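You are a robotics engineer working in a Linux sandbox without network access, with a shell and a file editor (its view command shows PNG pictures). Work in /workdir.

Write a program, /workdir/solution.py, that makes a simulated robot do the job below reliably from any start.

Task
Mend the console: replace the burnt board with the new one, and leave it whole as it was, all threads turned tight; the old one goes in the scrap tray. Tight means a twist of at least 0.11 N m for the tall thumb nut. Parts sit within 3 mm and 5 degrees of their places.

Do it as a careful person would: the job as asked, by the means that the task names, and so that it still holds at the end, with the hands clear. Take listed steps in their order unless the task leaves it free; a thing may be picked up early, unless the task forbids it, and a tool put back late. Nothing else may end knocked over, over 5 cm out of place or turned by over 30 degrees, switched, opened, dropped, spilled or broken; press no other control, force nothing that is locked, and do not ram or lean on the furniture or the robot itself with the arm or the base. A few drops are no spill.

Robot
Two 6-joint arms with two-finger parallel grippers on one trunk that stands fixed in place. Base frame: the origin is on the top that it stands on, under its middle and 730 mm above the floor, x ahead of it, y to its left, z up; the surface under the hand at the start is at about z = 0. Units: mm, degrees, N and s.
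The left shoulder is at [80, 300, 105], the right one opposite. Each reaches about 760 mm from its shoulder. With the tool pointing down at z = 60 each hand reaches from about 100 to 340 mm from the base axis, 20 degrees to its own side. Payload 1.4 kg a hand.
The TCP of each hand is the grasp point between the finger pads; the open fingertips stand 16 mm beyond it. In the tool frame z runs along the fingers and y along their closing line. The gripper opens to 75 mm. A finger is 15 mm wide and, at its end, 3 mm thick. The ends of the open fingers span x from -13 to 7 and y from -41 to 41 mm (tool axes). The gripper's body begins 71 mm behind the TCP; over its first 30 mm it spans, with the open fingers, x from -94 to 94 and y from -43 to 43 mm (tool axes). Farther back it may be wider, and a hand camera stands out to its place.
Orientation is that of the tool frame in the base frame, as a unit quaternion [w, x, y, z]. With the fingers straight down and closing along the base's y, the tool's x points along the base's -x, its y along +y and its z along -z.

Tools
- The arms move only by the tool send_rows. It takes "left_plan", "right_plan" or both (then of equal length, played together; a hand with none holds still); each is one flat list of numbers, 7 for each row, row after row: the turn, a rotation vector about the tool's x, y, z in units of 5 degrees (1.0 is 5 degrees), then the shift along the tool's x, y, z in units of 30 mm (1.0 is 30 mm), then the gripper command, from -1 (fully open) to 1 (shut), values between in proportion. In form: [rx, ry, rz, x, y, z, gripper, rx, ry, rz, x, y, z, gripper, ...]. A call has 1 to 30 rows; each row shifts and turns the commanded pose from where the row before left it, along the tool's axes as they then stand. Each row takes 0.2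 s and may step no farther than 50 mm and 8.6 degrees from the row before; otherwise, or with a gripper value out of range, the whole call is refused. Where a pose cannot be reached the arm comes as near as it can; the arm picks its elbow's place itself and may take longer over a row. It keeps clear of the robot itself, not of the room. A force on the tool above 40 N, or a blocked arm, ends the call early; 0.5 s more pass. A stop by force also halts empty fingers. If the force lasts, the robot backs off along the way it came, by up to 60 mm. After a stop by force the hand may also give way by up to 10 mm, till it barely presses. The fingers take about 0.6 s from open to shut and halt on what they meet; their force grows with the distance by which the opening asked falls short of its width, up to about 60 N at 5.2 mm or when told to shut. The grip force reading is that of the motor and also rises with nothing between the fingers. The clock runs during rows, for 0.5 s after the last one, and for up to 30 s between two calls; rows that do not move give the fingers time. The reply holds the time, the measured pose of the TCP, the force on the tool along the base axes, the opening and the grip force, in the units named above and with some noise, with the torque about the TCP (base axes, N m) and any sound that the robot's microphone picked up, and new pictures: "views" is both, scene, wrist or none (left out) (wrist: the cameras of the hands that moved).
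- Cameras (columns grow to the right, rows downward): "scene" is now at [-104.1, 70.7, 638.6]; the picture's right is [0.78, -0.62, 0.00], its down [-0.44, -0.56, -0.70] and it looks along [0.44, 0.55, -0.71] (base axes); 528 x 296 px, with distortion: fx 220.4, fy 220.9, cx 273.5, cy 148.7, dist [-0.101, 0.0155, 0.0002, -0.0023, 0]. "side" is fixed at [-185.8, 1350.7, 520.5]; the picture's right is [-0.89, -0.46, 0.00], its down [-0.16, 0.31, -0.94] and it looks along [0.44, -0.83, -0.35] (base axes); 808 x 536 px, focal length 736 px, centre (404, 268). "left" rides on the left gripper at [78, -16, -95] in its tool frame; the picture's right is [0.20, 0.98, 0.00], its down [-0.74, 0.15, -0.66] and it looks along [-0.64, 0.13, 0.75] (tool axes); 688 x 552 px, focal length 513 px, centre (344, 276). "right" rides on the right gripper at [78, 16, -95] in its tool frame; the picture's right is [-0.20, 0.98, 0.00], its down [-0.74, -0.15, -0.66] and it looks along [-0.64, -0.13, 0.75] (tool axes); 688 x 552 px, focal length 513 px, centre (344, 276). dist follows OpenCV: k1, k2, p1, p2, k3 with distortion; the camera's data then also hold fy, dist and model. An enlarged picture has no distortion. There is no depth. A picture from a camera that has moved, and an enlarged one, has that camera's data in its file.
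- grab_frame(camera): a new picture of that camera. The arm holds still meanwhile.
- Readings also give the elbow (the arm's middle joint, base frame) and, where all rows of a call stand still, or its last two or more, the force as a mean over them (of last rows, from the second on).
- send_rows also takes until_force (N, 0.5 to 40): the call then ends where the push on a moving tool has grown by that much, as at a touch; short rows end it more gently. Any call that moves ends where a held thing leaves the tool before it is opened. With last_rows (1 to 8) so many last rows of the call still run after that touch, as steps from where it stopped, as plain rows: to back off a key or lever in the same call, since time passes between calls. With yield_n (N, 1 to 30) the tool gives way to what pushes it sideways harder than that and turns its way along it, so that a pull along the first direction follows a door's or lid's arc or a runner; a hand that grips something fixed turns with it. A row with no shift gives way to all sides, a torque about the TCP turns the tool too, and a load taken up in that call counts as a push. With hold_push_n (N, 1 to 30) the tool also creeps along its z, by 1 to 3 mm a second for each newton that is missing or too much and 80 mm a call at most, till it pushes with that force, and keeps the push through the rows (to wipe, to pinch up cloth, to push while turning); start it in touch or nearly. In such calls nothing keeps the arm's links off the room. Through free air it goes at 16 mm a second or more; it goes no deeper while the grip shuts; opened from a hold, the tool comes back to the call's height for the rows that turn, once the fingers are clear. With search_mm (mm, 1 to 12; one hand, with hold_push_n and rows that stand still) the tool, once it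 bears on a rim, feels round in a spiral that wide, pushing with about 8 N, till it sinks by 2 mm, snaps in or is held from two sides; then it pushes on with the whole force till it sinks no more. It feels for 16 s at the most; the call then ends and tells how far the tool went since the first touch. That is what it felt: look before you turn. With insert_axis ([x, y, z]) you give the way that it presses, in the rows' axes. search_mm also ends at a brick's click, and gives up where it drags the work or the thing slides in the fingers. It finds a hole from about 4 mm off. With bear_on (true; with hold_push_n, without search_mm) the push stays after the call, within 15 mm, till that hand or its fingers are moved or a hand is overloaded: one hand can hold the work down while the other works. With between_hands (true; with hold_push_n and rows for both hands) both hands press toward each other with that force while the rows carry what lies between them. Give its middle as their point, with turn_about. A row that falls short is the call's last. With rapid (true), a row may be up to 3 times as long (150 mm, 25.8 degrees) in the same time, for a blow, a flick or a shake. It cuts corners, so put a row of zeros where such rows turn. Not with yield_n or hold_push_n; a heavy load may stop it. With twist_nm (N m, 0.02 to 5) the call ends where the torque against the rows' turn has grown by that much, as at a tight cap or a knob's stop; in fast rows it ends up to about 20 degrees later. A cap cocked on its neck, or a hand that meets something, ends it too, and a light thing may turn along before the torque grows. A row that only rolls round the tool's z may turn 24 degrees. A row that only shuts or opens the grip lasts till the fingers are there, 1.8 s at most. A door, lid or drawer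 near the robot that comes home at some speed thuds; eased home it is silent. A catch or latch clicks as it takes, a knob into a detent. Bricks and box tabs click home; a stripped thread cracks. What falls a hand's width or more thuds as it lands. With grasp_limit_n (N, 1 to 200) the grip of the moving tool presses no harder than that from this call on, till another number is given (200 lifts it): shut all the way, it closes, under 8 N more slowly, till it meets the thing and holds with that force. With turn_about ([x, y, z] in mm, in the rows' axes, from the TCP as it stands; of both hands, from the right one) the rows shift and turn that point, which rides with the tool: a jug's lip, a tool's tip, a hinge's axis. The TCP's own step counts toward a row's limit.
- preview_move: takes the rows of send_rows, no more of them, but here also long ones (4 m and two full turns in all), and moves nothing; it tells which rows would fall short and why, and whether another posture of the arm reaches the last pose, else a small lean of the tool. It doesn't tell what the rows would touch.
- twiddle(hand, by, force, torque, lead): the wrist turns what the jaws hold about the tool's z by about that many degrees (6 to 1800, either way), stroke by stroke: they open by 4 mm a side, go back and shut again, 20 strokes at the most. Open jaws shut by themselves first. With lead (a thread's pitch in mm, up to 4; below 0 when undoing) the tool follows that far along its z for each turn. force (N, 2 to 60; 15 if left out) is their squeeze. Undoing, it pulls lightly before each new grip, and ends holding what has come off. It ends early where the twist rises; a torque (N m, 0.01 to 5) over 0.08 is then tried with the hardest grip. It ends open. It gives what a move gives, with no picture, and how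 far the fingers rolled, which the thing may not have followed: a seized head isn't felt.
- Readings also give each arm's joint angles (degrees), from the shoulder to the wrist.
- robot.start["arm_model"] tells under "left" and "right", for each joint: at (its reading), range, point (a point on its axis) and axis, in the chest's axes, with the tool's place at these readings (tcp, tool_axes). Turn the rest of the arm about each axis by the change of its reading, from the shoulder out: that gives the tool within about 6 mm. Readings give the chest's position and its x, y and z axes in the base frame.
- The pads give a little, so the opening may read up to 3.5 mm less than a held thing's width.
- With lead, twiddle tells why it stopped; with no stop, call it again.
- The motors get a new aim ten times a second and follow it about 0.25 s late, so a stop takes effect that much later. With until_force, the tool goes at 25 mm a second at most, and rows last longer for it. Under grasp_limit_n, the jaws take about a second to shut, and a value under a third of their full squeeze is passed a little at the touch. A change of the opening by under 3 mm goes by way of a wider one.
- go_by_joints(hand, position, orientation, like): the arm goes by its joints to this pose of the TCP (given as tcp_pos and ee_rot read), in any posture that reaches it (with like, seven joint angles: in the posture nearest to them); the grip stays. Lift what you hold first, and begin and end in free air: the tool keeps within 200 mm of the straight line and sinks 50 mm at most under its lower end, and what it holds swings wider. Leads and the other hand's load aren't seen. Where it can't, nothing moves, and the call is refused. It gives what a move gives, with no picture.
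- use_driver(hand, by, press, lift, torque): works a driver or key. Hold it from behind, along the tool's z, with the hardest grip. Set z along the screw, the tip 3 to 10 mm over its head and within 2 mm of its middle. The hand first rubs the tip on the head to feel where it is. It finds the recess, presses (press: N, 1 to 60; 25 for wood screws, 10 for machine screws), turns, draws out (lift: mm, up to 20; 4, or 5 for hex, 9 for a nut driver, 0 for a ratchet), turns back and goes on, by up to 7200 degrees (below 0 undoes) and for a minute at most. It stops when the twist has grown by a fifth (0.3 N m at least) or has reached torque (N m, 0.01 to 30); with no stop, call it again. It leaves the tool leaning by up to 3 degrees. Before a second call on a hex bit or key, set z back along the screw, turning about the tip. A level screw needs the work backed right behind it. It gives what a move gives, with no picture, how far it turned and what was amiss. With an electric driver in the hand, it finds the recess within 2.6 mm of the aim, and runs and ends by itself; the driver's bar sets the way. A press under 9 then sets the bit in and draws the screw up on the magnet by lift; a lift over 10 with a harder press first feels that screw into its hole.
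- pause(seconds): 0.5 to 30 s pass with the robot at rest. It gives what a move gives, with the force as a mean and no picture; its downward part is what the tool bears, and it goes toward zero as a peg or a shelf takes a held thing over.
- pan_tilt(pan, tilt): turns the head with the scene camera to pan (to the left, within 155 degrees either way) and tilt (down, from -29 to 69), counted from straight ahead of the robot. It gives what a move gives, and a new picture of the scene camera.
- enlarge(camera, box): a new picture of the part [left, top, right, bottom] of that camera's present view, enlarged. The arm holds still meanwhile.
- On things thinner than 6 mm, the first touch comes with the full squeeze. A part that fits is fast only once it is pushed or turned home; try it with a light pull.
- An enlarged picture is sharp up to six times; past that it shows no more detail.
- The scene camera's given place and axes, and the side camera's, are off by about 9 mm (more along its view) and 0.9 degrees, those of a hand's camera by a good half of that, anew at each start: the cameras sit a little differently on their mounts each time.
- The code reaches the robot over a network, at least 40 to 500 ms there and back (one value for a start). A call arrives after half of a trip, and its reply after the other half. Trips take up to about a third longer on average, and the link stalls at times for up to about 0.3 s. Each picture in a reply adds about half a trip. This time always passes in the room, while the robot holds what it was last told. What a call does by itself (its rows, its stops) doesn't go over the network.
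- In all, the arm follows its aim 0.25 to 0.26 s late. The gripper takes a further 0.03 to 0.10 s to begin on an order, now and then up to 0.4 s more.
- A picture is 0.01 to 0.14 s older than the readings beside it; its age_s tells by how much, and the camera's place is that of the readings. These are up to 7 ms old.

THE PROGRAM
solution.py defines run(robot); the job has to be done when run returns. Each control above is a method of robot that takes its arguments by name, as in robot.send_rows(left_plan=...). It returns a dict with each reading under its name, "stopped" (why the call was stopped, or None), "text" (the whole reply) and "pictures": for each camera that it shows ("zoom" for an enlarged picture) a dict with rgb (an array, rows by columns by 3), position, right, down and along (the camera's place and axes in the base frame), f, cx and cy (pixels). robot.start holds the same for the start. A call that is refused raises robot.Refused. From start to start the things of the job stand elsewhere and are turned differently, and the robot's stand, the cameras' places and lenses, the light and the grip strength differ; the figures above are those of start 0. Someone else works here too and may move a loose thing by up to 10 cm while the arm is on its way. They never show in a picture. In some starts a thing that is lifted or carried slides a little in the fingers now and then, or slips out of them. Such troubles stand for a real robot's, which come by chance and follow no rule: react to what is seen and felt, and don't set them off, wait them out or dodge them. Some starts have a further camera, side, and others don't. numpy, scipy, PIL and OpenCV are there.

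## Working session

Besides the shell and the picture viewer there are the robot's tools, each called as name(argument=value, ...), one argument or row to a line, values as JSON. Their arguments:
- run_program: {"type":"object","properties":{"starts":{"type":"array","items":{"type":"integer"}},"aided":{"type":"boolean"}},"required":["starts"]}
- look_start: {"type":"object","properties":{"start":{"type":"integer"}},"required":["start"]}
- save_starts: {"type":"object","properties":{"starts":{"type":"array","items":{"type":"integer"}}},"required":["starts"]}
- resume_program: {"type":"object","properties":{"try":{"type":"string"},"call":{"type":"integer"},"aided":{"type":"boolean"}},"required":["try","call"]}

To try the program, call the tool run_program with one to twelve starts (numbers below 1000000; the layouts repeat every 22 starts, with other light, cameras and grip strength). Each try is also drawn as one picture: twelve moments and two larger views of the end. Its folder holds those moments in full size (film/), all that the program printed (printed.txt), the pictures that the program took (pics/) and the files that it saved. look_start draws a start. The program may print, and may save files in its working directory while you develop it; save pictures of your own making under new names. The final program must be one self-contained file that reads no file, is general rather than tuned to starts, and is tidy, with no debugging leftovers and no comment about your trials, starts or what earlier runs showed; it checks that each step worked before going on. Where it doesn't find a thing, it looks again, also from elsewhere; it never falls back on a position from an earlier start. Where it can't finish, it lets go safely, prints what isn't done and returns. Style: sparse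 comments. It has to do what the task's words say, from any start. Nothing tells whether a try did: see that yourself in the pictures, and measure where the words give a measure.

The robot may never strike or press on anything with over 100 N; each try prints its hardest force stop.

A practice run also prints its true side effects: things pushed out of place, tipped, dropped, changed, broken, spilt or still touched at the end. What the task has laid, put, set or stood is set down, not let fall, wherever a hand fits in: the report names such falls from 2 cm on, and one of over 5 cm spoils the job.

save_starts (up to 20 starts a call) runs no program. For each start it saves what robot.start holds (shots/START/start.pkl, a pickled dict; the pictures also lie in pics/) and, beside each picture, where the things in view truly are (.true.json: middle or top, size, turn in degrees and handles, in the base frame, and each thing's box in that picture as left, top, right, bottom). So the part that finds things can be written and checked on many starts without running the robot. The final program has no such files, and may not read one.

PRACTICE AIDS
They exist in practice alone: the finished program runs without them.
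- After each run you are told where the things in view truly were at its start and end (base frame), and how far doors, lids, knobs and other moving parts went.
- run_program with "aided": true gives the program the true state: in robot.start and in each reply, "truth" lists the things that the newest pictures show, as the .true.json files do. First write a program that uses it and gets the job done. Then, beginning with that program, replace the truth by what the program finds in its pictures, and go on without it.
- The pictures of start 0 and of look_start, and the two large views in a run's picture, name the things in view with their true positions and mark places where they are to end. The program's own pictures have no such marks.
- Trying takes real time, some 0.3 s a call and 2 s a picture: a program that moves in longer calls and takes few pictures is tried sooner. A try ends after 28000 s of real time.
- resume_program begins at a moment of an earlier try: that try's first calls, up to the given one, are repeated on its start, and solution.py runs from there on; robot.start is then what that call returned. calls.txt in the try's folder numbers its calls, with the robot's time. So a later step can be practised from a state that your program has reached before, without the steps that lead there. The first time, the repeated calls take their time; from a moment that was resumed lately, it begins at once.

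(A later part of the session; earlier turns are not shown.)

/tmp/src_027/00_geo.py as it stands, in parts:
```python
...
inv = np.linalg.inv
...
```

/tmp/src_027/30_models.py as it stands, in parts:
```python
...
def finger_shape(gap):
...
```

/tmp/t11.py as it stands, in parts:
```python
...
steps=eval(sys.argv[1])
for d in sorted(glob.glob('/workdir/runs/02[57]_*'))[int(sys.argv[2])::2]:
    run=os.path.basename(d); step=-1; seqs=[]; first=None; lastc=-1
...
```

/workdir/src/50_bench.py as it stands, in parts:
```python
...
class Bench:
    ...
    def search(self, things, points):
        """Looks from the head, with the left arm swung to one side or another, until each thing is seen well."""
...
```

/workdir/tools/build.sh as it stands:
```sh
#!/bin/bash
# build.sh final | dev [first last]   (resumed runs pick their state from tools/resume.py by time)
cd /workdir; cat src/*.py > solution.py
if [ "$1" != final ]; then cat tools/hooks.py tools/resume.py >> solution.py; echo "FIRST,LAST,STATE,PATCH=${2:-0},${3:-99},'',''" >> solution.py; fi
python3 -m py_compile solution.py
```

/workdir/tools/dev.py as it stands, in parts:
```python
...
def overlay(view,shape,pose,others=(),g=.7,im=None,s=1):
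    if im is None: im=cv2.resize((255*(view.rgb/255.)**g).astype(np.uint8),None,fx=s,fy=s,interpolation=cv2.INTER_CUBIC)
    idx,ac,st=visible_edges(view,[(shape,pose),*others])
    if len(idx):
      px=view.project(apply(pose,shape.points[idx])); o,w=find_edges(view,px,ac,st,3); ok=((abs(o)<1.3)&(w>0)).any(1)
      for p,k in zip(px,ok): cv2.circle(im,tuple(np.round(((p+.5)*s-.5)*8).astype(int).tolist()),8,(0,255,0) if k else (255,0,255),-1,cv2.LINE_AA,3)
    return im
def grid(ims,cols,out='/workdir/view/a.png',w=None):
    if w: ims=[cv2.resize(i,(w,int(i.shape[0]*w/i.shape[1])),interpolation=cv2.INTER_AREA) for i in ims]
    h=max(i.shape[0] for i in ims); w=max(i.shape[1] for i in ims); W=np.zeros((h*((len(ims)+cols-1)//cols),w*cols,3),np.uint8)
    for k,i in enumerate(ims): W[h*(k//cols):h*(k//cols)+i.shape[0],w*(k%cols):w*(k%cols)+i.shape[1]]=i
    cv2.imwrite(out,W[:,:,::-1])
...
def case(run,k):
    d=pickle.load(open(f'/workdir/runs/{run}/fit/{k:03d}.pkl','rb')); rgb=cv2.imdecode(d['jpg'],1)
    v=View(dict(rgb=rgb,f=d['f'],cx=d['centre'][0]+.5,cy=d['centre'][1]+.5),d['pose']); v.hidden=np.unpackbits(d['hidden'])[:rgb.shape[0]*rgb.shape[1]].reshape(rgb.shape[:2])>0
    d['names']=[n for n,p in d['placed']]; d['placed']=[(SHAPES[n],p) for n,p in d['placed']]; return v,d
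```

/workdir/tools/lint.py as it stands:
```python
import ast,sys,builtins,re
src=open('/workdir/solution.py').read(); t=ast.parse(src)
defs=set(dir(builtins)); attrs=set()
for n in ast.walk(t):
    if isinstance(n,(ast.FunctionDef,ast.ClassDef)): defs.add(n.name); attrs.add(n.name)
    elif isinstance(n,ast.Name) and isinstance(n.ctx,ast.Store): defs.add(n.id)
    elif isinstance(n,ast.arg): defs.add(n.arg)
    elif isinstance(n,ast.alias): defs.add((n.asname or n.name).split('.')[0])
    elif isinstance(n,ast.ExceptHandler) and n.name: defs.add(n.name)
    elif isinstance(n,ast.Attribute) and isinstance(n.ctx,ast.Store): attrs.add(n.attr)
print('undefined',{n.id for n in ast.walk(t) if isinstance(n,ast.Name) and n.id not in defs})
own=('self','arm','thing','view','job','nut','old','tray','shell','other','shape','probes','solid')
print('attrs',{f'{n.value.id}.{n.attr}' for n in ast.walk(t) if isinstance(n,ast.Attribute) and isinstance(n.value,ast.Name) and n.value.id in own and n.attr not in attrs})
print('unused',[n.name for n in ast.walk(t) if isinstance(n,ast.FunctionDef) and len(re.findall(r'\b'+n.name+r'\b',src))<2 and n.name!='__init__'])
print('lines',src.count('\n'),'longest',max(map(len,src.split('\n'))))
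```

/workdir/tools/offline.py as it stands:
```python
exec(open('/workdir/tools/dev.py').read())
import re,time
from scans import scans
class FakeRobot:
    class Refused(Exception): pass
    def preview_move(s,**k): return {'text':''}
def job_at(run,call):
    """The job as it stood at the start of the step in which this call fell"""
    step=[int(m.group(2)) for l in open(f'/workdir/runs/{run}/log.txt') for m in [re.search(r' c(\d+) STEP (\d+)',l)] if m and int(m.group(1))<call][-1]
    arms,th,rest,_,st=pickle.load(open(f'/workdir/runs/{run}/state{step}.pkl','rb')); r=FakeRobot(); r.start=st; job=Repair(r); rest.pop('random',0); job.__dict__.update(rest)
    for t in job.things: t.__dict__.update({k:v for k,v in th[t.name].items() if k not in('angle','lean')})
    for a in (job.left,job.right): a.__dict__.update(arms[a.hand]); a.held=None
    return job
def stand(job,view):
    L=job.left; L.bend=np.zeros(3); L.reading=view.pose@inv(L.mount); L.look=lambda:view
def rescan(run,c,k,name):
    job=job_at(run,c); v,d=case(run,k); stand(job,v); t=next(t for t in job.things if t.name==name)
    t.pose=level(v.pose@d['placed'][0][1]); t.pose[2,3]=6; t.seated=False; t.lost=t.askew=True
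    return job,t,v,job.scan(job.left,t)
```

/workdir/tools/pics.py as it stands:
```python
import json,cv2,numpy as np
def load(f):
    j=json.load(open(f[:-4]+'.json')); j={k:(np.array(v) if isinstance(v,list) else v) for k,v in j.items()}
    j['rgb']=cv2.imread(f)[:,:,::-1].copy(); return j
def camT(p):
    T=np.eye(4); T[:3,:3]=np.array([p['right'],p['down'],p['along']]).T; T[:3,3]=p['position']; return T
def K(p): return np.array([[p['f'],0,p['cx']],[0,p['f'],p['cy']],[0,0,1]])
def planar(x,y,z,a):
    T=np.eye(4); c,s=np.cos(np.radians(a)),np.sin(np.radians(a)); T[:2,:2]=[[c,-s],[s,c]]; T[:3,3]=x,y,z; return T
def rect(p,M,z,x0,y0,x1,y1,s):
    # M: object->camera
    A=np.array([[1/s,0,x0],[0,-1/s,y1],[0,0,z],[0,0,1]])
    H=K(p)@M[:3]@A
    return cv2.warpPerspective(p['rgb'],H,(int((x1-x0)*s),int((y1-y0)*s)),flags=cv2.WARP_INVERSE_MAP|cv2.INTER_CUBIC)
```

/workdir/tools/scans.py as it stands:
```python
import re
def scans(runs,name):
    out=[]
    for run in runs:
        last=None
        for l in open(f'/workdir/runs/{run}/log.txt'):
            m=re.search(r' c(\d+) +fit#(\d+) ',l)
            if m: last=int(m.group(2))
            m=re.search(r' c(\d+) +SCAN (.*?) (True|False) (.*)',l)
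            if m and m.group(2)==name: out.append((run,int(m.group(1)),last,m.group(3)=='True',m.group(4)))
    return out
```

```bash
cd /workdir && export OMP_NUM_THREADS=1; cat tools/dev.py; python3 - <<'E'
import cv2,numpy as np
ims=[cv2.imread(f'/workdir/runs/025_start133/fit/{k}.jpg') for k in (153,160,163,171)]
cv2.imwrite('/workdir/view/a.png',np.vstack([np.hstack(ims[:2]),np.hstack(ims[2:])]))
E
```

```text
import sys,os,pickle,glob,json
sys.path.insert(0,'/workdir/tools')
for f in sorted(glob.glob('/workdir/src/*.py')): exec(compile(open(f).read(),f,'exec'))
from pics import load,rect
np.set_printoptions(precision=2,suppress=True,linewidth=200)
def overlay(view,shape,pose,others=(),g=.7,im=None,s=1):
    if im is None: im=cv2.resize((255*(view.rgb/255.)**g).astype(np.uint8),None,fx=s,fy=s,interpolation=cv2.INTER_CUBIC)
    idx,ac,st=visible_edges(view,[(shape,pose),*others])
    if len(idx):
      px=view.project(apply(pose,shape.points[idx])); o,w=find_edges(view,px,ac,st,3); ok=((abs(o)<1.3)&(w>0)).any(1)
      for p,k in zip(px,ok): cv2.circle(im,tuple(np.round(((p+.5)*s-.5)*8).astype(int).tolist()),8,(0,255,0) if k else (255,0,255),-1,cv2.LINE_AA,3)
    return im
def grid(ims,cols,out='/workdir/view/a.png',w=None):
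    if w: ims=[cv2.resize(i,(w,int(i.shape[0]*w/i.shape[1])),interpolation=cv2.INTER_AREA) for i in ims]
    h=max(i.shape[0] for i in ims); w=max(i.shape[1] for i in ims); W=np.zeros((h*((len(ims)+cols-1)//cols),w*cols,3),np.uint8)
    for k,i in enumerate(ims): W[h*(k//cols):h*(k//cols)+i.shape[0],w*(k%cols):w*(k%cols)+i.shape[1]]=i
    cv2.imwrite(out,W[:,:,::-1])
def fit_params(build,par,free,views,poses,spread,others=None,reaches=(6,4,3,2),psig=3.,extra=None,group=None,backdrop='mat',keep=None,quiet=False,spacing=2.):
    """Joint edge fit of shape parameters and poses. build(par,i)->solids; group[i]=pose index of view i"""
    par=dict(par); p0=dict(par); poses=list(poses); P0=list(poses); n=len(poses); m=len(free)
    if group is None: group=list(range(n))
    if extra is None: extra=[0]*len(views)
    for reach in reaches:
        H=np.zeros((m+6*n,m+6*n)); g=np.zeros(m+6*n); tot=[]; cache={}
        for i,v in enumerate(views):
            if extra[i] not in cache:
                S=Shape(build(par,extra[i]),spacing); dS=[]
                for k in free:
                    so=build(dict(par,**{k:par[k]+.01}),extra[i]); D=[]
                    for a,b in zip(S.solids,so):
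                        for (a0,a1),(b0,b1) in zip(a.edges,b.edges):
                            L=norm(a1-a0)
                            if L>.05:
                                q=max(1,round(L/spacing)); t=(np.arange(q)[:,None]+.5)/q; D.append(((b0-a0)*(1-t)+(b1-a1)*t)/.01)
                    dS.append(np.concatenate(D))
                cache[extra[i]]=S,(np.stack(dS,2) if m else np.zeros((len(S.points),3,0)))
            S,dS=cache[extra[i]]; gi=group[i]; P=poses[gi]
            idx,ac,st=visible_edges(v,[(S,P),*(others(i,P) if others else ())])
            if keep is not None: k=keep(S.points[idx]); idx,ac,st=idx[k],ac[k],st[k]
            if len(idx)<5: tot.append(0); continue
            pts=S.points[idx]; o,w=find_edges(v,v.project(apply(P,pts)),ac,st,reach)
            W=w/(1+(o/(.5*reach))**2)**2; pk=np.arange(len(idx)),W.argmax(1); o=o[pk]; W=W[pk]; tot.append(((abs(o)<1)&(W>0)).mean())
            J=np.einsum('nk,nkj->nj',ac,pixel_jacobian(v,P,pts)); Jp=np.einsum('nj,njk->nk',J[:,:3],dS[idx])
            A=np.c_[Jp,J]; ii=np.r_[:m,m+6*gi:m+6*gi+6]
            H[np.ix_(ii,ii)]+=A.T*W@A; g[ii]+=A.T*W@o
        for gi in range(n):
            ii=np.arange(m+6*gi,m+6*gi+6); k=1/np.square(spread,dtype=float); H[ii,ii]+=k; g[ii]-=k*untwist(inv(P0[gi])@poses[gi])
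        H[range(m),range(m)]+=1/psig**2; g[:m]-=np.array([par[k]-p0[k] for k in free])/psig**2
        x=np.linalg.solve(H,g)
        for j,k in enumerate(free): par[k]+=x[j]
        poses=[P@twist(x[m+6*i:m+6*i+6]) for i,P in enumerate(poses)]
    sd=np.sqrt(np.diag(inv(H)))
    if not quiet: print(', '.join(f'{k}={par[k]:.2f}({sd[j]:.2f})' for j,k in enumerate(free))); print('share',np.array(tot))
    return par,poses
def logs(run):
    """picture file -> log entry (matched by content)"""
    L=pickle.load(open(f'/workdir/runs/{run}/log.pkl','rb')); out={}
    for f in sorted(glob.glob(f'/workdir/runs/{run}/pics/*_left.png')+glob.glob(f'/workdir/runs/{run}/pics/*_right.png')):
        p=load(f); c=f.split('_')[-1][:-4]
        for l in L:
            if c in l.get('pictures',{}) and np.array_equal(l['pictures'][c]['rgb'][:20],p['rgb'][:20]): out[os.path.basename(f)[:-4]]=l
    return out
def mosaic(views,poses,z,x0,y0,x1,y1,s,g=.6,ticks=10,how='median'):
    A=np.array([[1/s,0,x0],[0,-1/s,y1],[0,0,z],[0,0,1]]); st=[]
    for v,M in zip(views,poses):
        H=np.array([[v.f,0,v.centre[0]],[0,v.f,v.centre[1]],[0,0,1]])@M[:3]@A; sz=(int((x1-x0)*s),int((y1-y0)*s))
        im=cv2.warpPerspective(v.rgb,H,sz,flags=cv2.WARP_INVERSE_MAP|cv2.INTER_CUBIC).astype(np.float32)
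        m=cv2.warpPerspective((~v.hidden).astype(np.uint8),H,sz,flags=cv2.WARP_INVERSE_MAP|cv2.INTER_NEAREST); im[m==0]=np.nan; st.append(im.astype(np.float16))
    import warnings; warnings.simplefilter('ignore')
    im=np.concatenate([np.nan_to_num((np.nanmedian if how=='median' else np.nanmean)(np.array([a[r:r+50] for a in st],np.float32),0)) for r in range(0,sz[1],50)]); im=(255*(im/255)**g).astype(np.uint8).copy()
    for x in range(int(np.ceil(x0/ticks)*ticks),int(x1),ticks): u=int((x-x0)*s); cv2.line(im,(u,0),(u,8),(255,255,0)); cv2.putText(im,str(x),(u-8,20),0,.35,(255,255,0))
    for y in range(int(np.ceil(y0/ticks)*ticks),int(y1),ticks): u=int((y1-y)*s); cv2.line(im,(0,u),(8,u),(255,255,0)); cv2.putText(im,str(y),(10,u+4),0,.35,(255,255,0))
    return im
NOM={'left':twist(np.array([78.1,-16.4,-94.5,-34.31,-28.0,74.72])),'right':twist(np.array([78.1,16.4,-94.5,-29.46,-36.24,96.82]))}
MOUNTS={(k//2,['left','right'][k%2]):inv(p) for k,p in enumerate(pickle.load(open('/workdir/view/mounts.pkl','rb'))[1])}
def mask(v,gap,mount):
    m=np.zeros(v.hidden.shape,np.uint8); m[-60:]=1
    for s in finger_shape(gap).solids: cv2.fillConvexPoly(m,cv2.convexHull(v.project(apply(inv(mount),s.corners)).astype(np.int32)),1)
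    v.hidden=cv2.dilate(m,np.ones((9,9)))>0; return v
def crop(f,x,y,w,s,g=.6,h=None):
    rgb=load(f)['rgb'] if isinstance(f,str) else f
    return cv2.resize((255*(rgb[y:y+(h or w),x:x+w]/255.)**g).astype(np.uint8),None,fx=s,fy=s,interpolation=cv2.INTER_CUBIC)
def colours(views,shapes,poses,acc=None):
    acc={} if acc is None else acc
    for v,S,P in zip(views,shapes,poses):
        px=np.stack(np.meshgrid(np.arange(0,v.size[0],3),np.arange(0,v.size[1],3)),-1); d,n,c,it,ow=cast(v.rays(px.reshape(-1,2)),[(S,P)])
        up=n@P[:3,2]; lab=np.where(it<0,-1,c*2+(up<.7)).reshape(px.shape[:2]).astype(np.float32)
        ok=(cv2.erode(lab,np.ones((3,3)))==cv2.dilate(lab,np.ones((3,3))))&(lab>=0)&~v.hidden[::3,::3]
        for l in np.unique(lab[ok]).astype(int): acc.setdefault(NAMES[l//2]+['','|side'][l%2],[]).append(v.rgb[::3,::3][ok&(lab==l)])
    return acc
def report(acc):
    for k,a in sorted(acc.items()):
        a=np.concatenate(a); f=features(a); print(f'{k:14s}',len(a),np.median(a,0),'f',np.median(f,0),'10%',np.percentile(f,10,0),'90%',np.percentile(f,90,0))
SHAPES={'console':base_shape(),'top shell':shell_shape(),'cartridge':cartridge_shape(),'thumb nut':nut_shape(),'burnt board':board_shape(True),'new board':board_shape(False),'scrap tray':tray_shape()}
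SHAPES.update({f'thumb nut@{a}':nut_shape(l) for a,l in ((0,'upright'),(7,'upright'),(77,'on its side'),(110,'on its side'),(180,'on its head'))})
def case(run,k):
    d=pickle.load(open(f'/workdir/runs/{run}/fit/{k:03d}.pkl','rb')); rgb=cv2.imdecode(d['jpg'],1)
    v=View(dict(rgb=rgb,f=d['f'],cx=d['centre'][0]+.5,cy=d['centre'][1]+.5),d['pose']); v.hidden=np.unpackbits(d['hidden'])[:rgb.shape[0]*rgb.shape[1]].reshape(rgb.shape[:2])>0
    d['names']=[n for n,p in d['placed']]; d['placed']=[(SHAPES[n],p) for n,p in d['placed']]; return v,d
```

View /workdir/view/a.png

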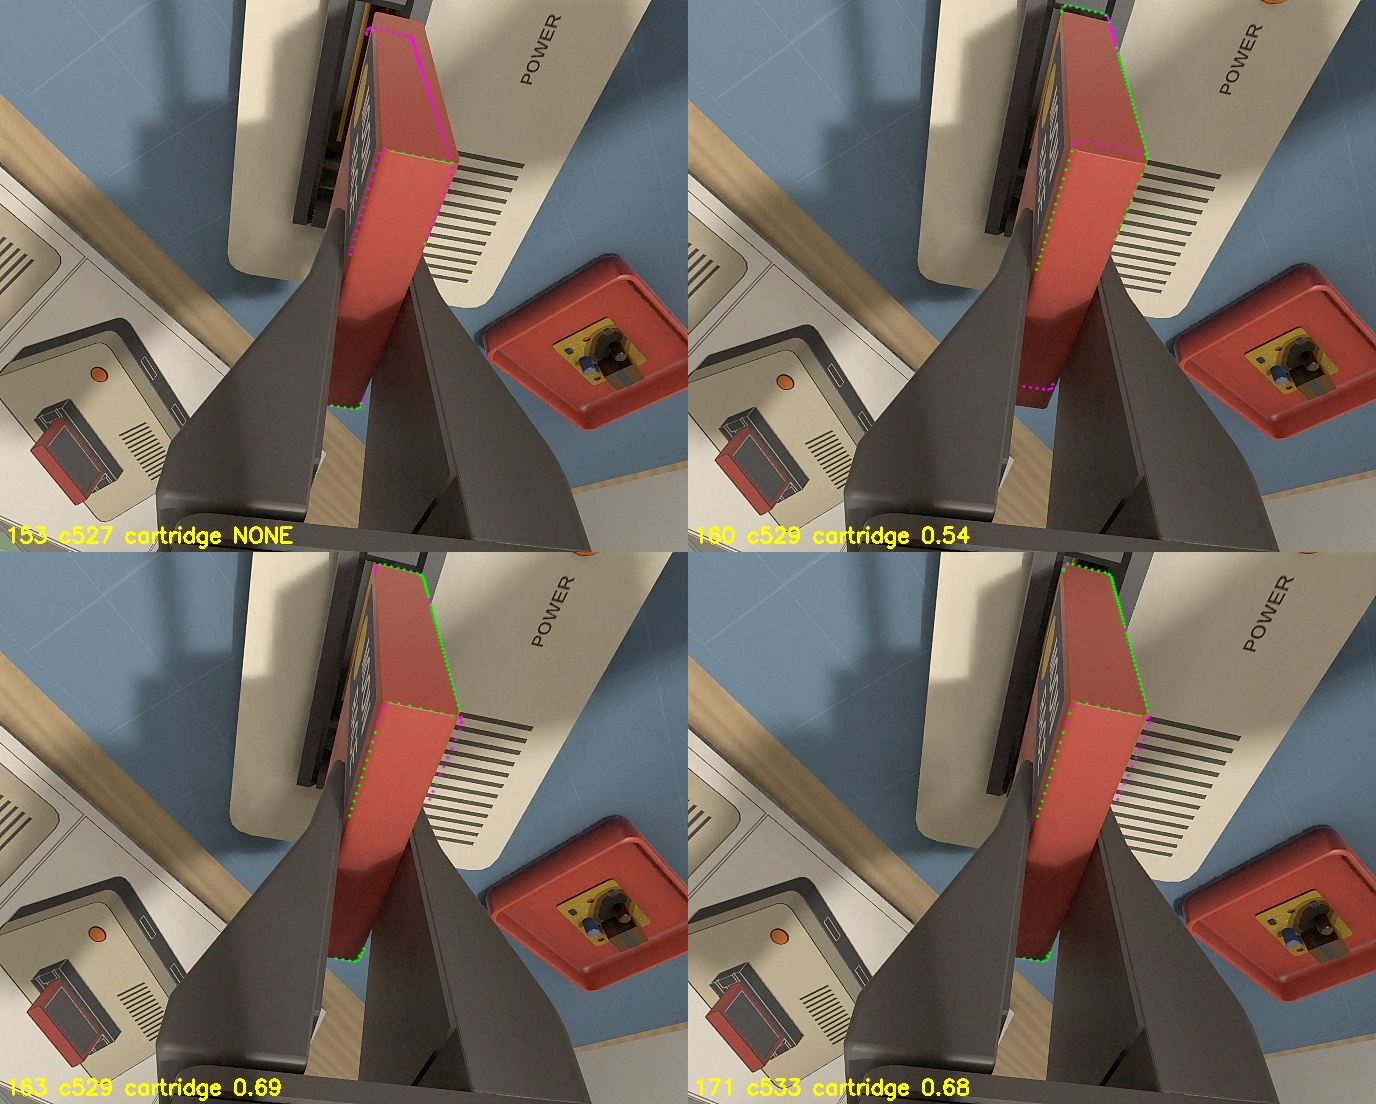

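```bash
cd /workdir && export OMP_NUM_THREADS=1; grep -h " mount" runs/025_start1*/log.txt | head -20; cat > /tmp/t12.py <<'E'
exec(open('/workdir/tools/offline.py').read())
run='025_start133'
job=job_at(run,527); L=job.left
ims=[]
for k in (153,159,171):
    v,d=case(run,k)
    v.hidden[:]=False
    im=overlay(v,finger_shape(13.4),inv(L.mount),s=1)
    ims.append(im)
v,d=case(run,4); v.hidden[:]=False
grid(ims,3)
E
python3 /tmp/t12.py
```

```text
   1.0 c2  mount [ 0.   2.3  3.7  0.1  0.1 -0. ]
 361.4 c202  mount [ 1.8 -0.8 -8.6 -0.2 -0.2  0.3]
   3.1 c4  mount [-2.5 -3.9  5.2 -0.3  0.1 -0. ]
   5.2 c6  mount [-3.4 -0.7 -0.5 -0.1  0.2 -0.1]
   1.0 c2  mount [ 5.9 -1.8  2.4  0.1 -0.2 -0.7]
   1.1 c2  mount [ 0.8  2.  -7.4 -0.   0.1  0. ]
 395.4 c208  mount [ 6.  -3.5  1.3 -0.2 -0.  -0.4]
   1.0 c2  mount [ 4.4 -1.7  2.3  0.1 -0.1 -0.3]
   1.0 c2  mount [-0.3 -0.   5.6  0.   0.2  0.3]
   1.0 c2  mount [ 1.2 -3.2 -4.7 -0.3 -0.   0. ]
   1.1 c2  mount [ 2.4  2.8 -1.5 -0.1  0.3  0.1]
 409.5 c205  mount [-3.1 -3.4 -1.6 -0.2 -0.1 -0.1]
   3.5 c4  mount [-4.5 -2.4 -0.7 -0.1 -0.1 -0.2]
   5.1 c6  mount [  3.2   2.3 -12.6  -0.3   0.2   0.4]
   1.0 c2  mount [-4.9 -0.6  0.9  0.5 -0.2 -0.4]
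```

View /workdir/view/a.png

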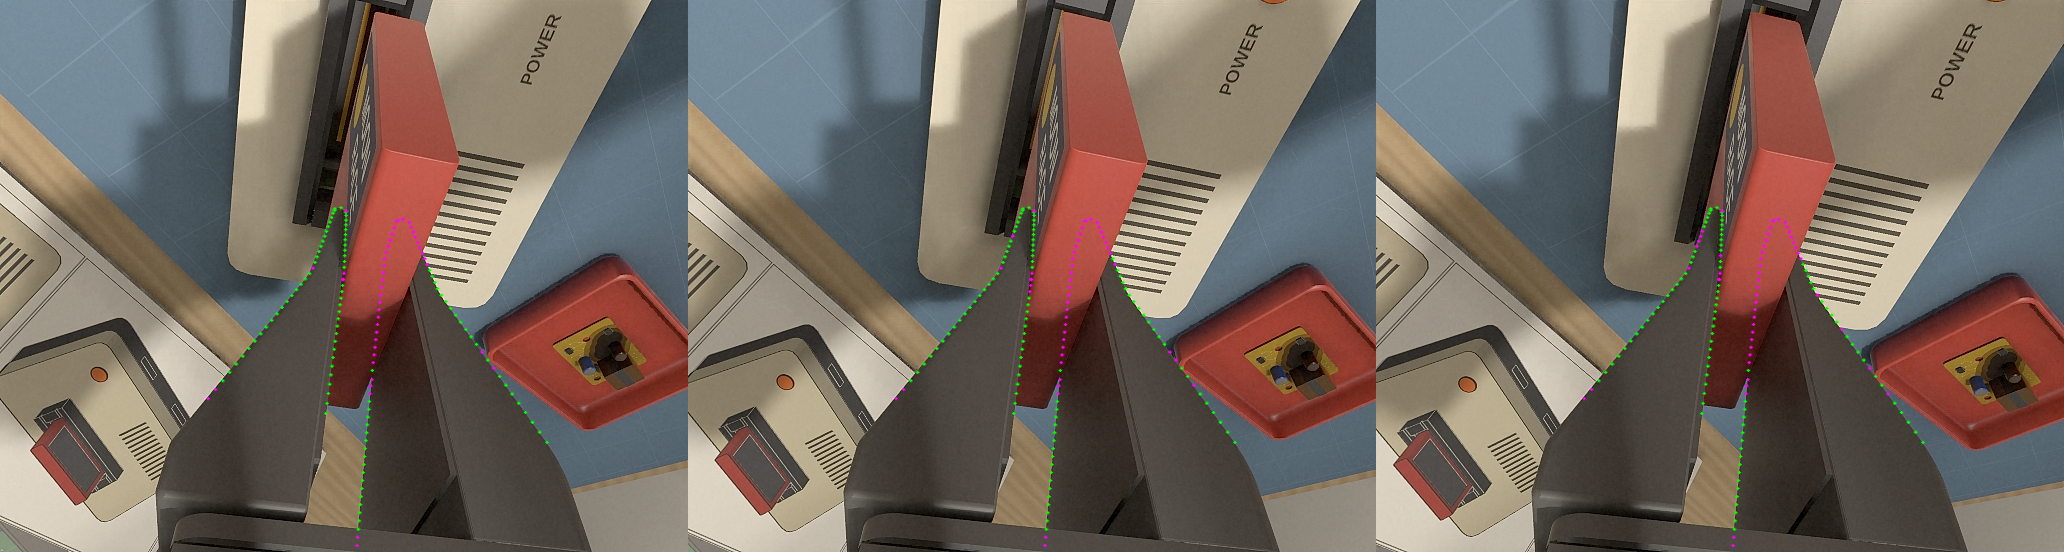

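```bash
cd /workdir && export OMP_NUM_THREADS=1; sed -n 25,86p runs/025_start133/log.txt | cut -c1-170; sed -n 691,715p runs/025_start133/log.txt | cut -c1-170; python3 - <<'E'
import cv2,numpy as np,re
ks=[]
for l in open('/workdir/runs/025_start133/log.txt'):
    m=re.search(r' c(\d+) +fit#(\d+) cartridge',l)
    if m and (25<int(m[1])<60 or 500<int(m[1])<527): ks.append(int(m[2]))
print(ks)
ims=[cv2.resize(cv2.imread(f'/workdir/runs/025_start133/fit/{k:03d}.jpg'),(516,414)) for k in ks][:12]
while len(ims)%4: ims.append(ims[0]*0)
cv2.imwrite('/workdir/view/a.png',np.vstack([np.hstack(ims[i:i+4]) for i in range(0,len(ims),4)]))
E
```

```text
  44.1 c24    grip (0, 40) 13.4 [369.  277.4  85.4  47.1  -0.2  -0.1]
  45.4 c25     mv go 3 [367.6 277.6  86.7  47.1   0.1  -0.1] err [-1.4  0.2 -6.7  0.   0.3 -0. ] F [-1.  -0.9 -8. ] M -0.06 gap 13.4
  46.8 c26   ! send_rows {'heard': 'pop'}
  46.8 c26     mv go 4 [369.1 277.7  98.2  47.2   0.   -0.2] err [ 0.1  0.3 -3.2  0.2  0.2  0. ] F [ 0.6  0.1 -1.4] M -0.03 gap 13.4
  49.5 c27     mv go 10 [367.7 277.5 139.8  47.2   0.5  -0. ] err [-1.3  0.1 -3.6 -0.1  0.7  0. ] F [-2.2  0.3 -2.3] M 0.01 gap 13.4
  49.5 c27  > put_aside left
  49.5 c27  spot for cartridge [ 330.    75.     6.  -132.8]
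  54.0 c28     mv go 16 [327.4  75.8  93.7  47.1   0.   -0.5] err [-2.1  1.3  1.2  0.4  0.1 -0.1] F [-3.   0.8 -0.9] M -0.03 gap 13.3
  54.0 c29   fit#3 cartridge NONE
  54.0 c29   fit#4 cartridge NONE
  54.0 c29   fit#5 cartridge NONE
  54.0 c29   fit#6 cartridge NONE
  54.0 c29   fit#7 cartridge NONE
  54.0 c29   HELD off [176.1 106.    7.7  -0.3   0.2  -0.2] inhand [ 0.7  0.  -0.7 -0.  -0.1 -0. ]
  56.8 c30     mv go 2 [328.2  76.4  92.9  47.3   0.   -0.5] err [-1.3  1.9  8.2  0.4  0.1  0.1] F [ 0.5 -0.2  8. ] M 0.0 gap 13.3
  58.3 c31     mv touch 1 [328.3  76.5  92.9  47.2   0.   -0.5] err [-1.2  2.   3.   0.4  0.1 -0. ] F [-0.2  0.5  8.1] M 0.04 gap 13.3
  58.3 c31    touch 19.213134129336026
  59.5 c32     mv go 3 [330.5  74.3 109.8  47.   -0.   -0.4] err [ 1.  -0.2 -3.9  0.3  0.  -0.2] F [-2.   1.5 -1.6] M 0.01 gap 13.3
  59.5 c32  spot for cartridge [240. 405.   6. -73.]
  66.0 c33     mv go 28 [243.5 408.5  98.9 107.1  -1.2  -0.4] err [ 3.3  4.2  6.4  0.3 -1.2  0.1] F [-1.4  4.  10.2] M -0.01 gap 13.4
  66.0 c34   fit#8 cartridge NONE
  66.0 c34   fit#9 cartridge NONE
  66.0 c34   fit#10 cartridge NONE
  66.0 c34   fit#11 cartridge NONE
  66.0 c34   fit#12 cartridge NONE
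  66.0 c34   HELD off [ -12.6 -180.4   12.9    1.2    0.6   59.7] inhand [ 0.7  0.  -0.7 -0.  -0.1 -0. ]
  69.1 c35     mv go 4 [248.8 419.   89.2 107.3  -2.2  -3.5] err [ 8.6 14.7  4.5  3.3 -2.3  0.2] F [-0.9  5.1 11.7] M -0.04 gap 13.4
  70.5 c36     mv touch 1 [247.5 409.   83.3 107.8  -1.2  -0.6] err [ 7.3  4.7 -2.9  0.5 -1.2  0.8] F [-1.6  4.4  8.9] M 0.05 gap 13.3
  72.0 c37     mv touch 1 [246.  406.4  83.6 107.7  -1.6  -1. ] err [ 5.8  2.1  0.4  0.9 -1.6  0.7] F [1.5 3.5 4.1] M 0.07 gap 13.3
  73.4 c38     mv touch 1 [244.8 407.6  81.2 108.   -1.2  -0.6] err [ 4.6  3.3  1.   0.5 -1.2  1. ] F [-0.7  3.4  9.4] M 0.05 gap 13.3
  74.9 c39     mv touch 1 [245.2 407.5  81.  107.8  -1.2  -0.6] err [ 5.   3.2  3.8  0.5 -1.2  0.8] F [-0.7  3.1 11.9] M 0.01 gap 13.3
  74.9 c39    touch 7.313134129336007
  77.2 c41    grip (29.5,) 29.2 [246.5 407.2  81.  107.8  -1.4  -0.7]
  78.9 c42     mv go 5 [245.5 404.9 112.  107.6  -1.1  -0.3] err [-1.  -2.3 -3.  -0.4  0.3 -0.3] F [ 0.2  0.7 -0.9] M 0.0 gap 29.2
  78.9 c43   fit#13 cartridge NONE
  78.9 c43   see cartridge [246.4 408.8  13.3 -72.2] None bend [ 1.3 -1.1]
  78.9 c43  > recover left cartridge
  80.9 c44     mv go 4 [244.4 403.7 136.  107.6  -0.8  -0. ] err [-1.1 -1.2 -1.  -0.3  0.4 -0. ] F [-0.4  0.4 -1.4] M -0.03 gap 29.2
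  82.2 c45    grip (60,) 60.2 [243.2 402.8 138.  107.6  -0.8  -0. ]
  82.2 c45  > hunt left cartridge
  86.1 c46     mv go 15 [222.4 390.7 132.5  30.8   1.2   0.8] err [ 1.9 -3.  -2.5 -0.8  1.2  0.5] F [-1.9 -0.5 -0.8] M 0.05 gap 75.0
  86.1 c47   fit#14 cartridge NONE
  86.1 c47   fit#15 cartridge NONE
  86.1 c47   SCAN cartridge False 0 [246.4 408.8   6.  -72.2]
  91.4 c48     mv go 14 [258.1 377.9 136.  101.4  -0.6  -0.1] err [ 1.3 -2.7  1.   0.1 -0.6 -0.8] F [-0.1 -0.3 -1.4] M -0.05 gap 75.0
  91.4 c49   fit#16 cartridge 0.54 [26.6 -0.1 -7.3  0.1 11.  -4.3]
  91.4 c49   fit#17 cartridge NONE
  91.4 c49   SCAN cartridge False 0 [246.4 408.8   6.  -72.2]
  98.6 c50     mv go 26 [225.9 430.9 134.9 -41.2   0.1  -0. ] err [-1.1 -0.8 -0.1  0.   0.1  0.6] F [-0.2 -0.3 -1. ] M 0.05 gap 75.0
  98.6 c51   fit#18 cartridge NONE
  98.6 c51   fit#19 cartridge NONE
  98.6 c51   SCAN cartridge False 0 [246.4 408.8   6.  -72.2]
  98.6 c51  > search  
 106.8 c52     mv go 27 [-33.3 638.2 135.1 105.    0.1  -0.1] err [-2.6  0.   0.1 -0.1  0.  -0.1] F [ 0.9 -3.7 -1.4] M -0.03 gap 75.0
 109.7 c56   spot cartridge [ 254.8  351.     6.  -169. ] 0.73
 114.7 c57     mv go 19 [232.1 344.2 134.   14.9   0.3   0.3] err [-1.9 -1.4 -1.  -0.3  0.3  0.3] F [ 0.2  0.6 -1.3] M -0.02 gap 75.0
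 114.7 c58   fit#20 cartridge 0.61 [-14.1 -15.6 -17.    1.4  -1.9 -85.5]
 114.7 c58   fit#21 cartridge NONE
 114.7 c58   fit#22 cartridge 0.63 [-0.1  1.6  3.5 -1.2  0.2 -0.3]
 114.7 c58   see cartridge [264.3 368.5  -7.4 105.2] 1.5 bend [ 1.3 -1.1]
 114.7 c58   SCAN cartridge True 0.0 [264.3 368.5  -7.4 105.2]
 114.7 c58 STEP 2 take the top shell off
 956.2 c503 STEP 8 put the cartridge in
 962.1 c504     mv go 23 [264.3 367.2 104.3 -74.2   0.8   0.3] err [-1.  -1.4  2.8 -0.2 -0.1  0.6] F [ 1.6 -0.9  0.9] M 0.01 gap 75.0
 962.1 c505   fit#147 cartridge 0.57 [-8.  -1.   4.8 -6.7  7.  -0.3]
 962.1 c505   see cartridge [267.4 361.   -2.7 104.6] 8.1 bend [ 1.3 -1.4]
 964.4 c506     mv go 4 [257.6 366.3  80.9 -75.8  -6.9   4.6] err [-1.2 -0.6  1.5  0.5  0.4 -0.4] F [ 2.5 -0.6  1.5] M 0.01 gap 33.1
 964.4 c507   fit#148 cartridge NONE
 964.4 c507   see cartridge [267.4 361.   -2.7 104.6] None bend [ 1.3 -1.4]
 966.1 c508     mv go 1 [262.5 368.1 107.9 -76.2  -8.6   4.6] err [ 4.9  1.8  1.  -0.  -1.7 -0.2] F [ 0.5 -0.7 -1.6] M 0.01 gap 33.1
 967.6 c511     mv go 1 [257.6 365.9 105.  -75.7  -6.5   5.4] err [-1.2 -1.  -0.4 -0.3  0.8 -0.4] F [-0.6 -0.7 -0.9] M -0.01 gap 74.8
 967.6 c512   fit#149 cartridge 0.56 [ 3.5 -1.9  2.8 -0.1 -2.8 -0.8]
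 967.6 c512   see cartridge [268.  365.1  -0.2 104.1] 4.2 bend [ 1.3 -1.4]
 969.7 c513     mv go 3 [257.9 366.5  81.3 -75.8  -6.3   3.1] err [-2.3 -1.4 -1.  -0.8  0.4  0. ] F [-0.4  0.1  0. ] M -0.03 gap 33.9
 970.7 c514     mv settle 1 [262.9 368.6  82.2 -75.9  -7.2   2.2] err [ 2.7  0.7 -0.1  0.2 -0.5  0.1] F [-1.8  0.2 -1.1] M -0.01 gap 33.9
 971.8 c515     mv settle 1 [261.  367.6  82.  -76.4  -7.    2.4] err [ 0.8 -0.3 -0.3  0.  -0.4 -0.5] F [1.6 0.5 0.3] M 0.01 gap 33.9
 971.8 c516   fit#150 cartridge NONE
 971.8 c516   see cartridge [268.  365.1  -0.2 104.1] None bend [ 1.3 -1.4]
 973.4 c517     mv go 1 [263.9 367.7 108.1 -76.8  -7.8   2.3] err [ 2.9  0.1  0.1  0.1 -0.8 -0.3] F [-0.7  0.  -1.1] M 0.06 gap 33.9
 974.5 c518     mv go 1 [258.  368.4 108.9 -76.   -6.1   2.5] err [-2.2  0.5  0.6 -0.1  0.6 -0.2] F [-1.4 -1.3 -1.8] M -0.04 gap 74.8
 974.5 c519   fit#151 cartridge 0.70 [ 6.1  6.   4.   4.4 -2.6 -0.5]
 974.5 c519   see cartridge [260.2 369.7   2.8 103.7] 9.0 bend [ 1.3 -1.4]
 976.5 c520     mv go 3 [257.8 370.8  86.4 -76.   -2.    0.9] err [-0.3  0.   0.7 -0.  -0.2  0.3] F [0.2 0.1 1.1] M -0.02 gap 34.1
 976.5 c521   fit#152 cartridge 0.57 [-3.8 -0.  -2.1 -0.9  1.3 -0.2]
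 976.5 c521   see cartridge [261.2 366.    0.8 103.5] 3.8 bend [ 1.3 -1.4]
 978.9 c522     mv go 5 [258.2 369.3  68.3 -76.5  -2.7   1.8] err [0.4 1.  0.6 0.2 0.3 0. ] F [2.9 0.  1.8] M 0.04 gap 34.1
 980.8 c523    grip (0, 40) 13.4 [259.  369.5  67.5 -76.7  -3.1   2. ]
[3, 4, 5, 6, 7, 8, 9, 10, 11, 12, 13, 14, 15, 16, 17, 18, 19, 20, 21, 22, 147, 148, 149, 150, 151, 152]
```

View /workdir/view/a.png

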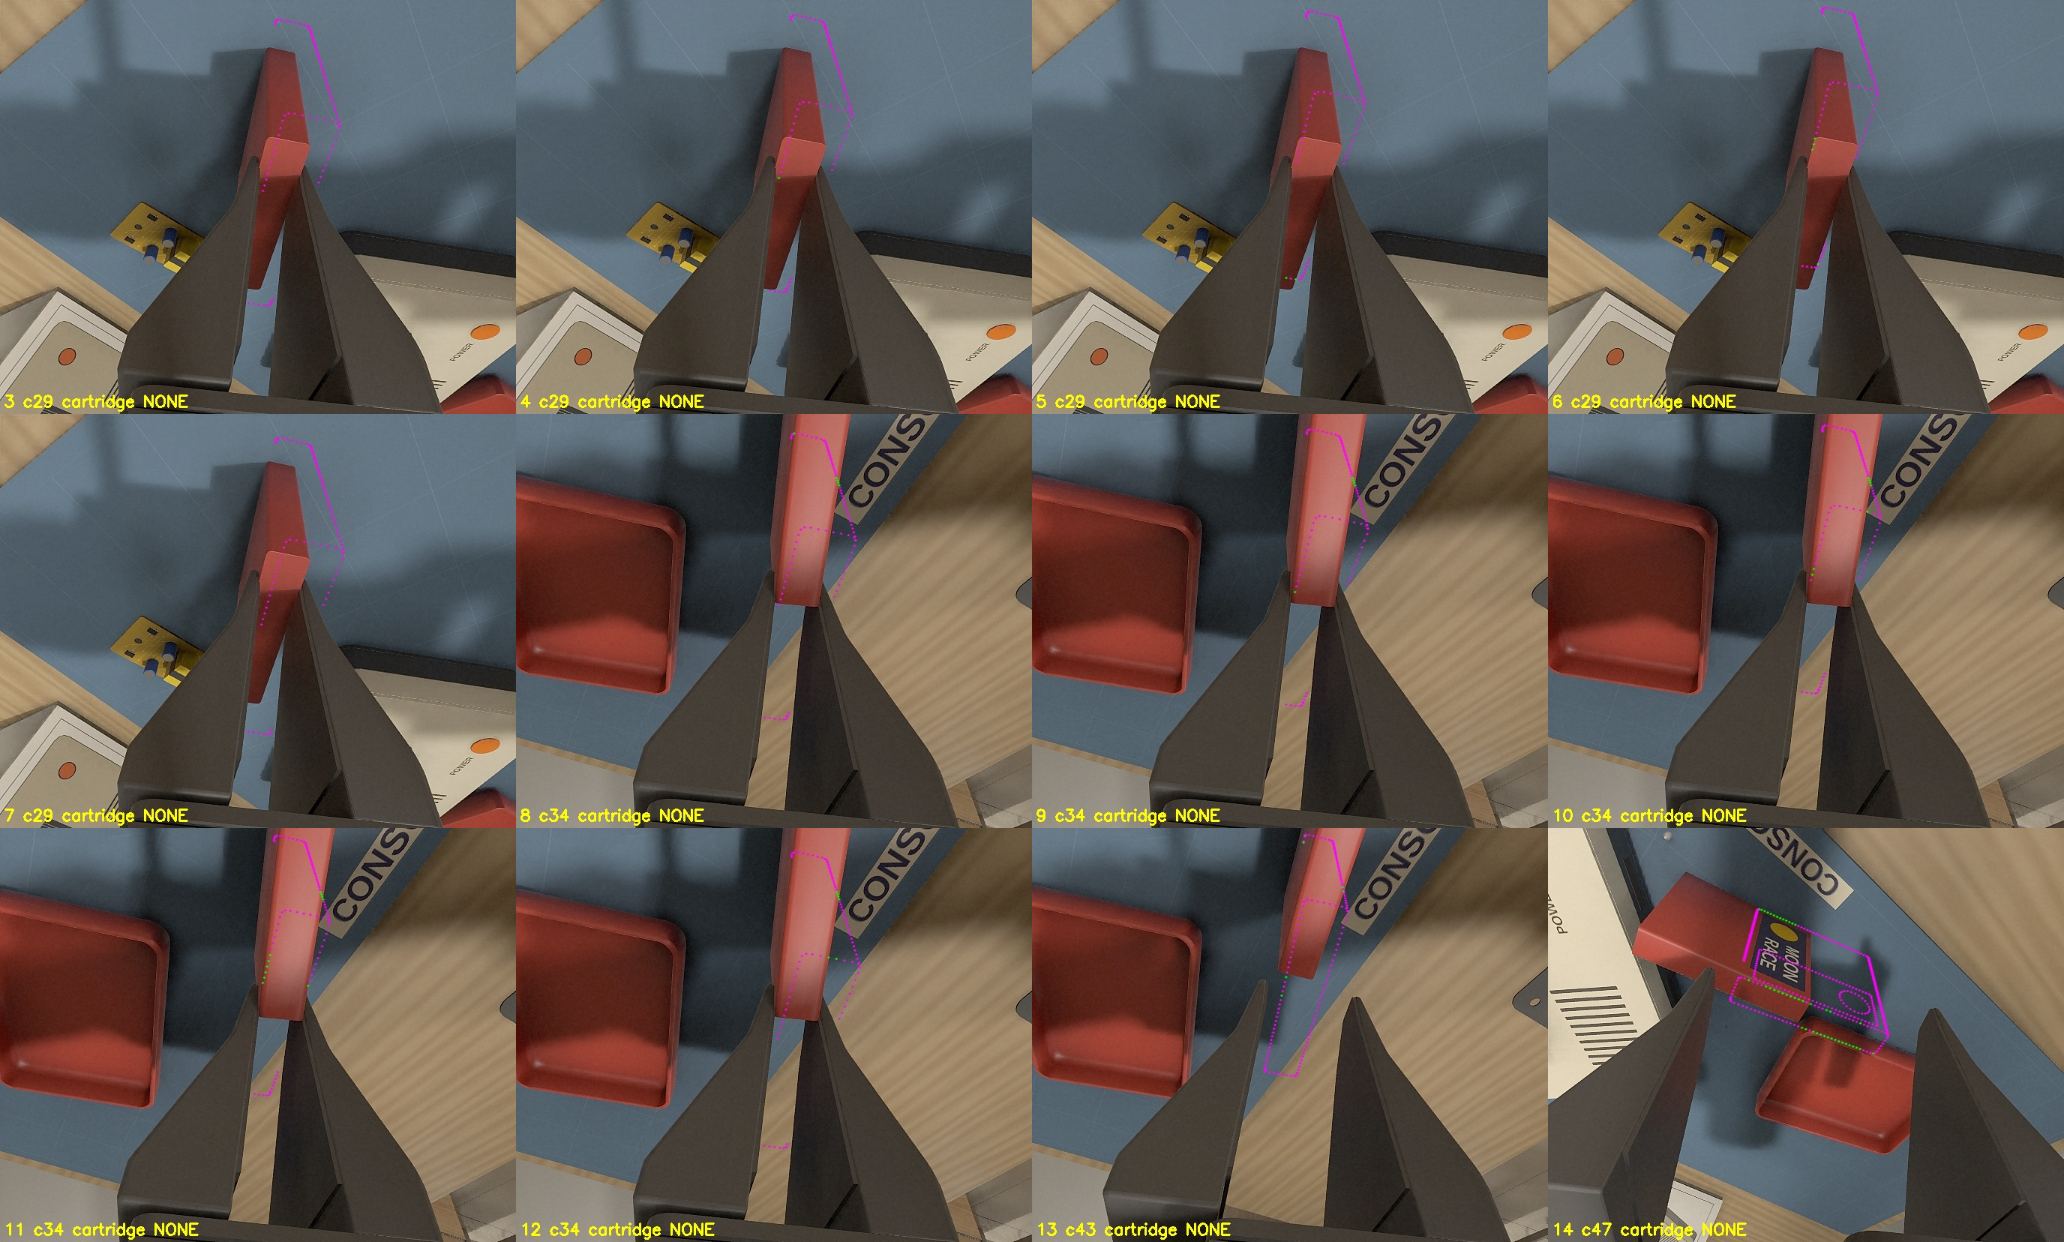

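```bash
cd /workdir && export OMP_NUM_THREADS=1; sed "s#sorted(glob.glob('/workdir/runs/02\[57\]_\*'))\[int(sys.argv\[2\])::2\]#sorted(glob.glob('/workdir/runs/025_start1'+sys.argv[2]))#" /tmp/t11.py > /tmp/t11b.py; python3 /tmp/t11b.py [1] 33; python3 /tmp/t11b.py [4,5] 22;  python3 /tmp/t11b.py [4,5] 26; python3 tools/lint.py; cp -r src /tmp/src_028; tools/build.sh dev; tail -3 solution.py; cat tools/resume.py
```

```text
133 ridge old 0.7,-0.7,-0 | 19.1,-20.5,-1 19.1,-20.5,-1?
122 board old 0.6,1.3,0 | 0.8,1.1,-0 0.7,1.2,0
122 board old 0.6,0.5,-0 | 9.8,-8.0,-1?
122 board old 1.3,-1.7,-0 | 1.2,-1.7,-0 1.2,-1.7,-0 1.2,-1.7,-0 1.2,-1.7,-0 1.2,-1.7,-0 1.2,-1.7,-0
126 board old 0.7,-2.3,-0 | 0.6,-2.0,-0 0.7,-2.2,-0
126 board old -0.2,1.7,0 | -3.7,11.5,-0?
126 board old 0.4,-2.9,-0 | 0.4,-2.8,-0 0.5,-3.0,-0 0.5,-3.0,-0 0.5,-3.0,-0 0.5,-3.1,-0
undefined set()
attrs {'thing.lies', 'job.__dict__'}
unused ['__getattr__']
lines 1850 longest 270
       1539.7:(7,9,_st('023_start113',7),_SYNC),
       1072.0:(7,9,_st('023_start115',7),_SYNC)}
FIRST,LAST,STATE,PATCH=0,99,'',''
def _st(run,k): return f'/workdir/runs/{run}/state{k}.pkl'
_SYNC='L.note(now); L.aim=L.q+L.leads.mean(0); job.outline_mat(); job.nut.seat=at(-18,-28,19.8)\n'
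def _lost(x,y): return _SYNC+f'L.opening=0; L.held=None; L.in_hand=inv(job.nut.grasp(0)); job.nut.seated=False; job.nut.lost=True; job.nut.pose=at({x},{y},60)\n'
CASES={493.6:(6,6,_st('023_start117',6),_lost(298,309)),
       320.7:(3,4,_st('023_start112',3),_lost(336,318)),
       1539.7:(7,9,_st('023_start113',7),_SYNC),
       1072.0:(7,9,_st('023_start115',7),_SYNC)}
```

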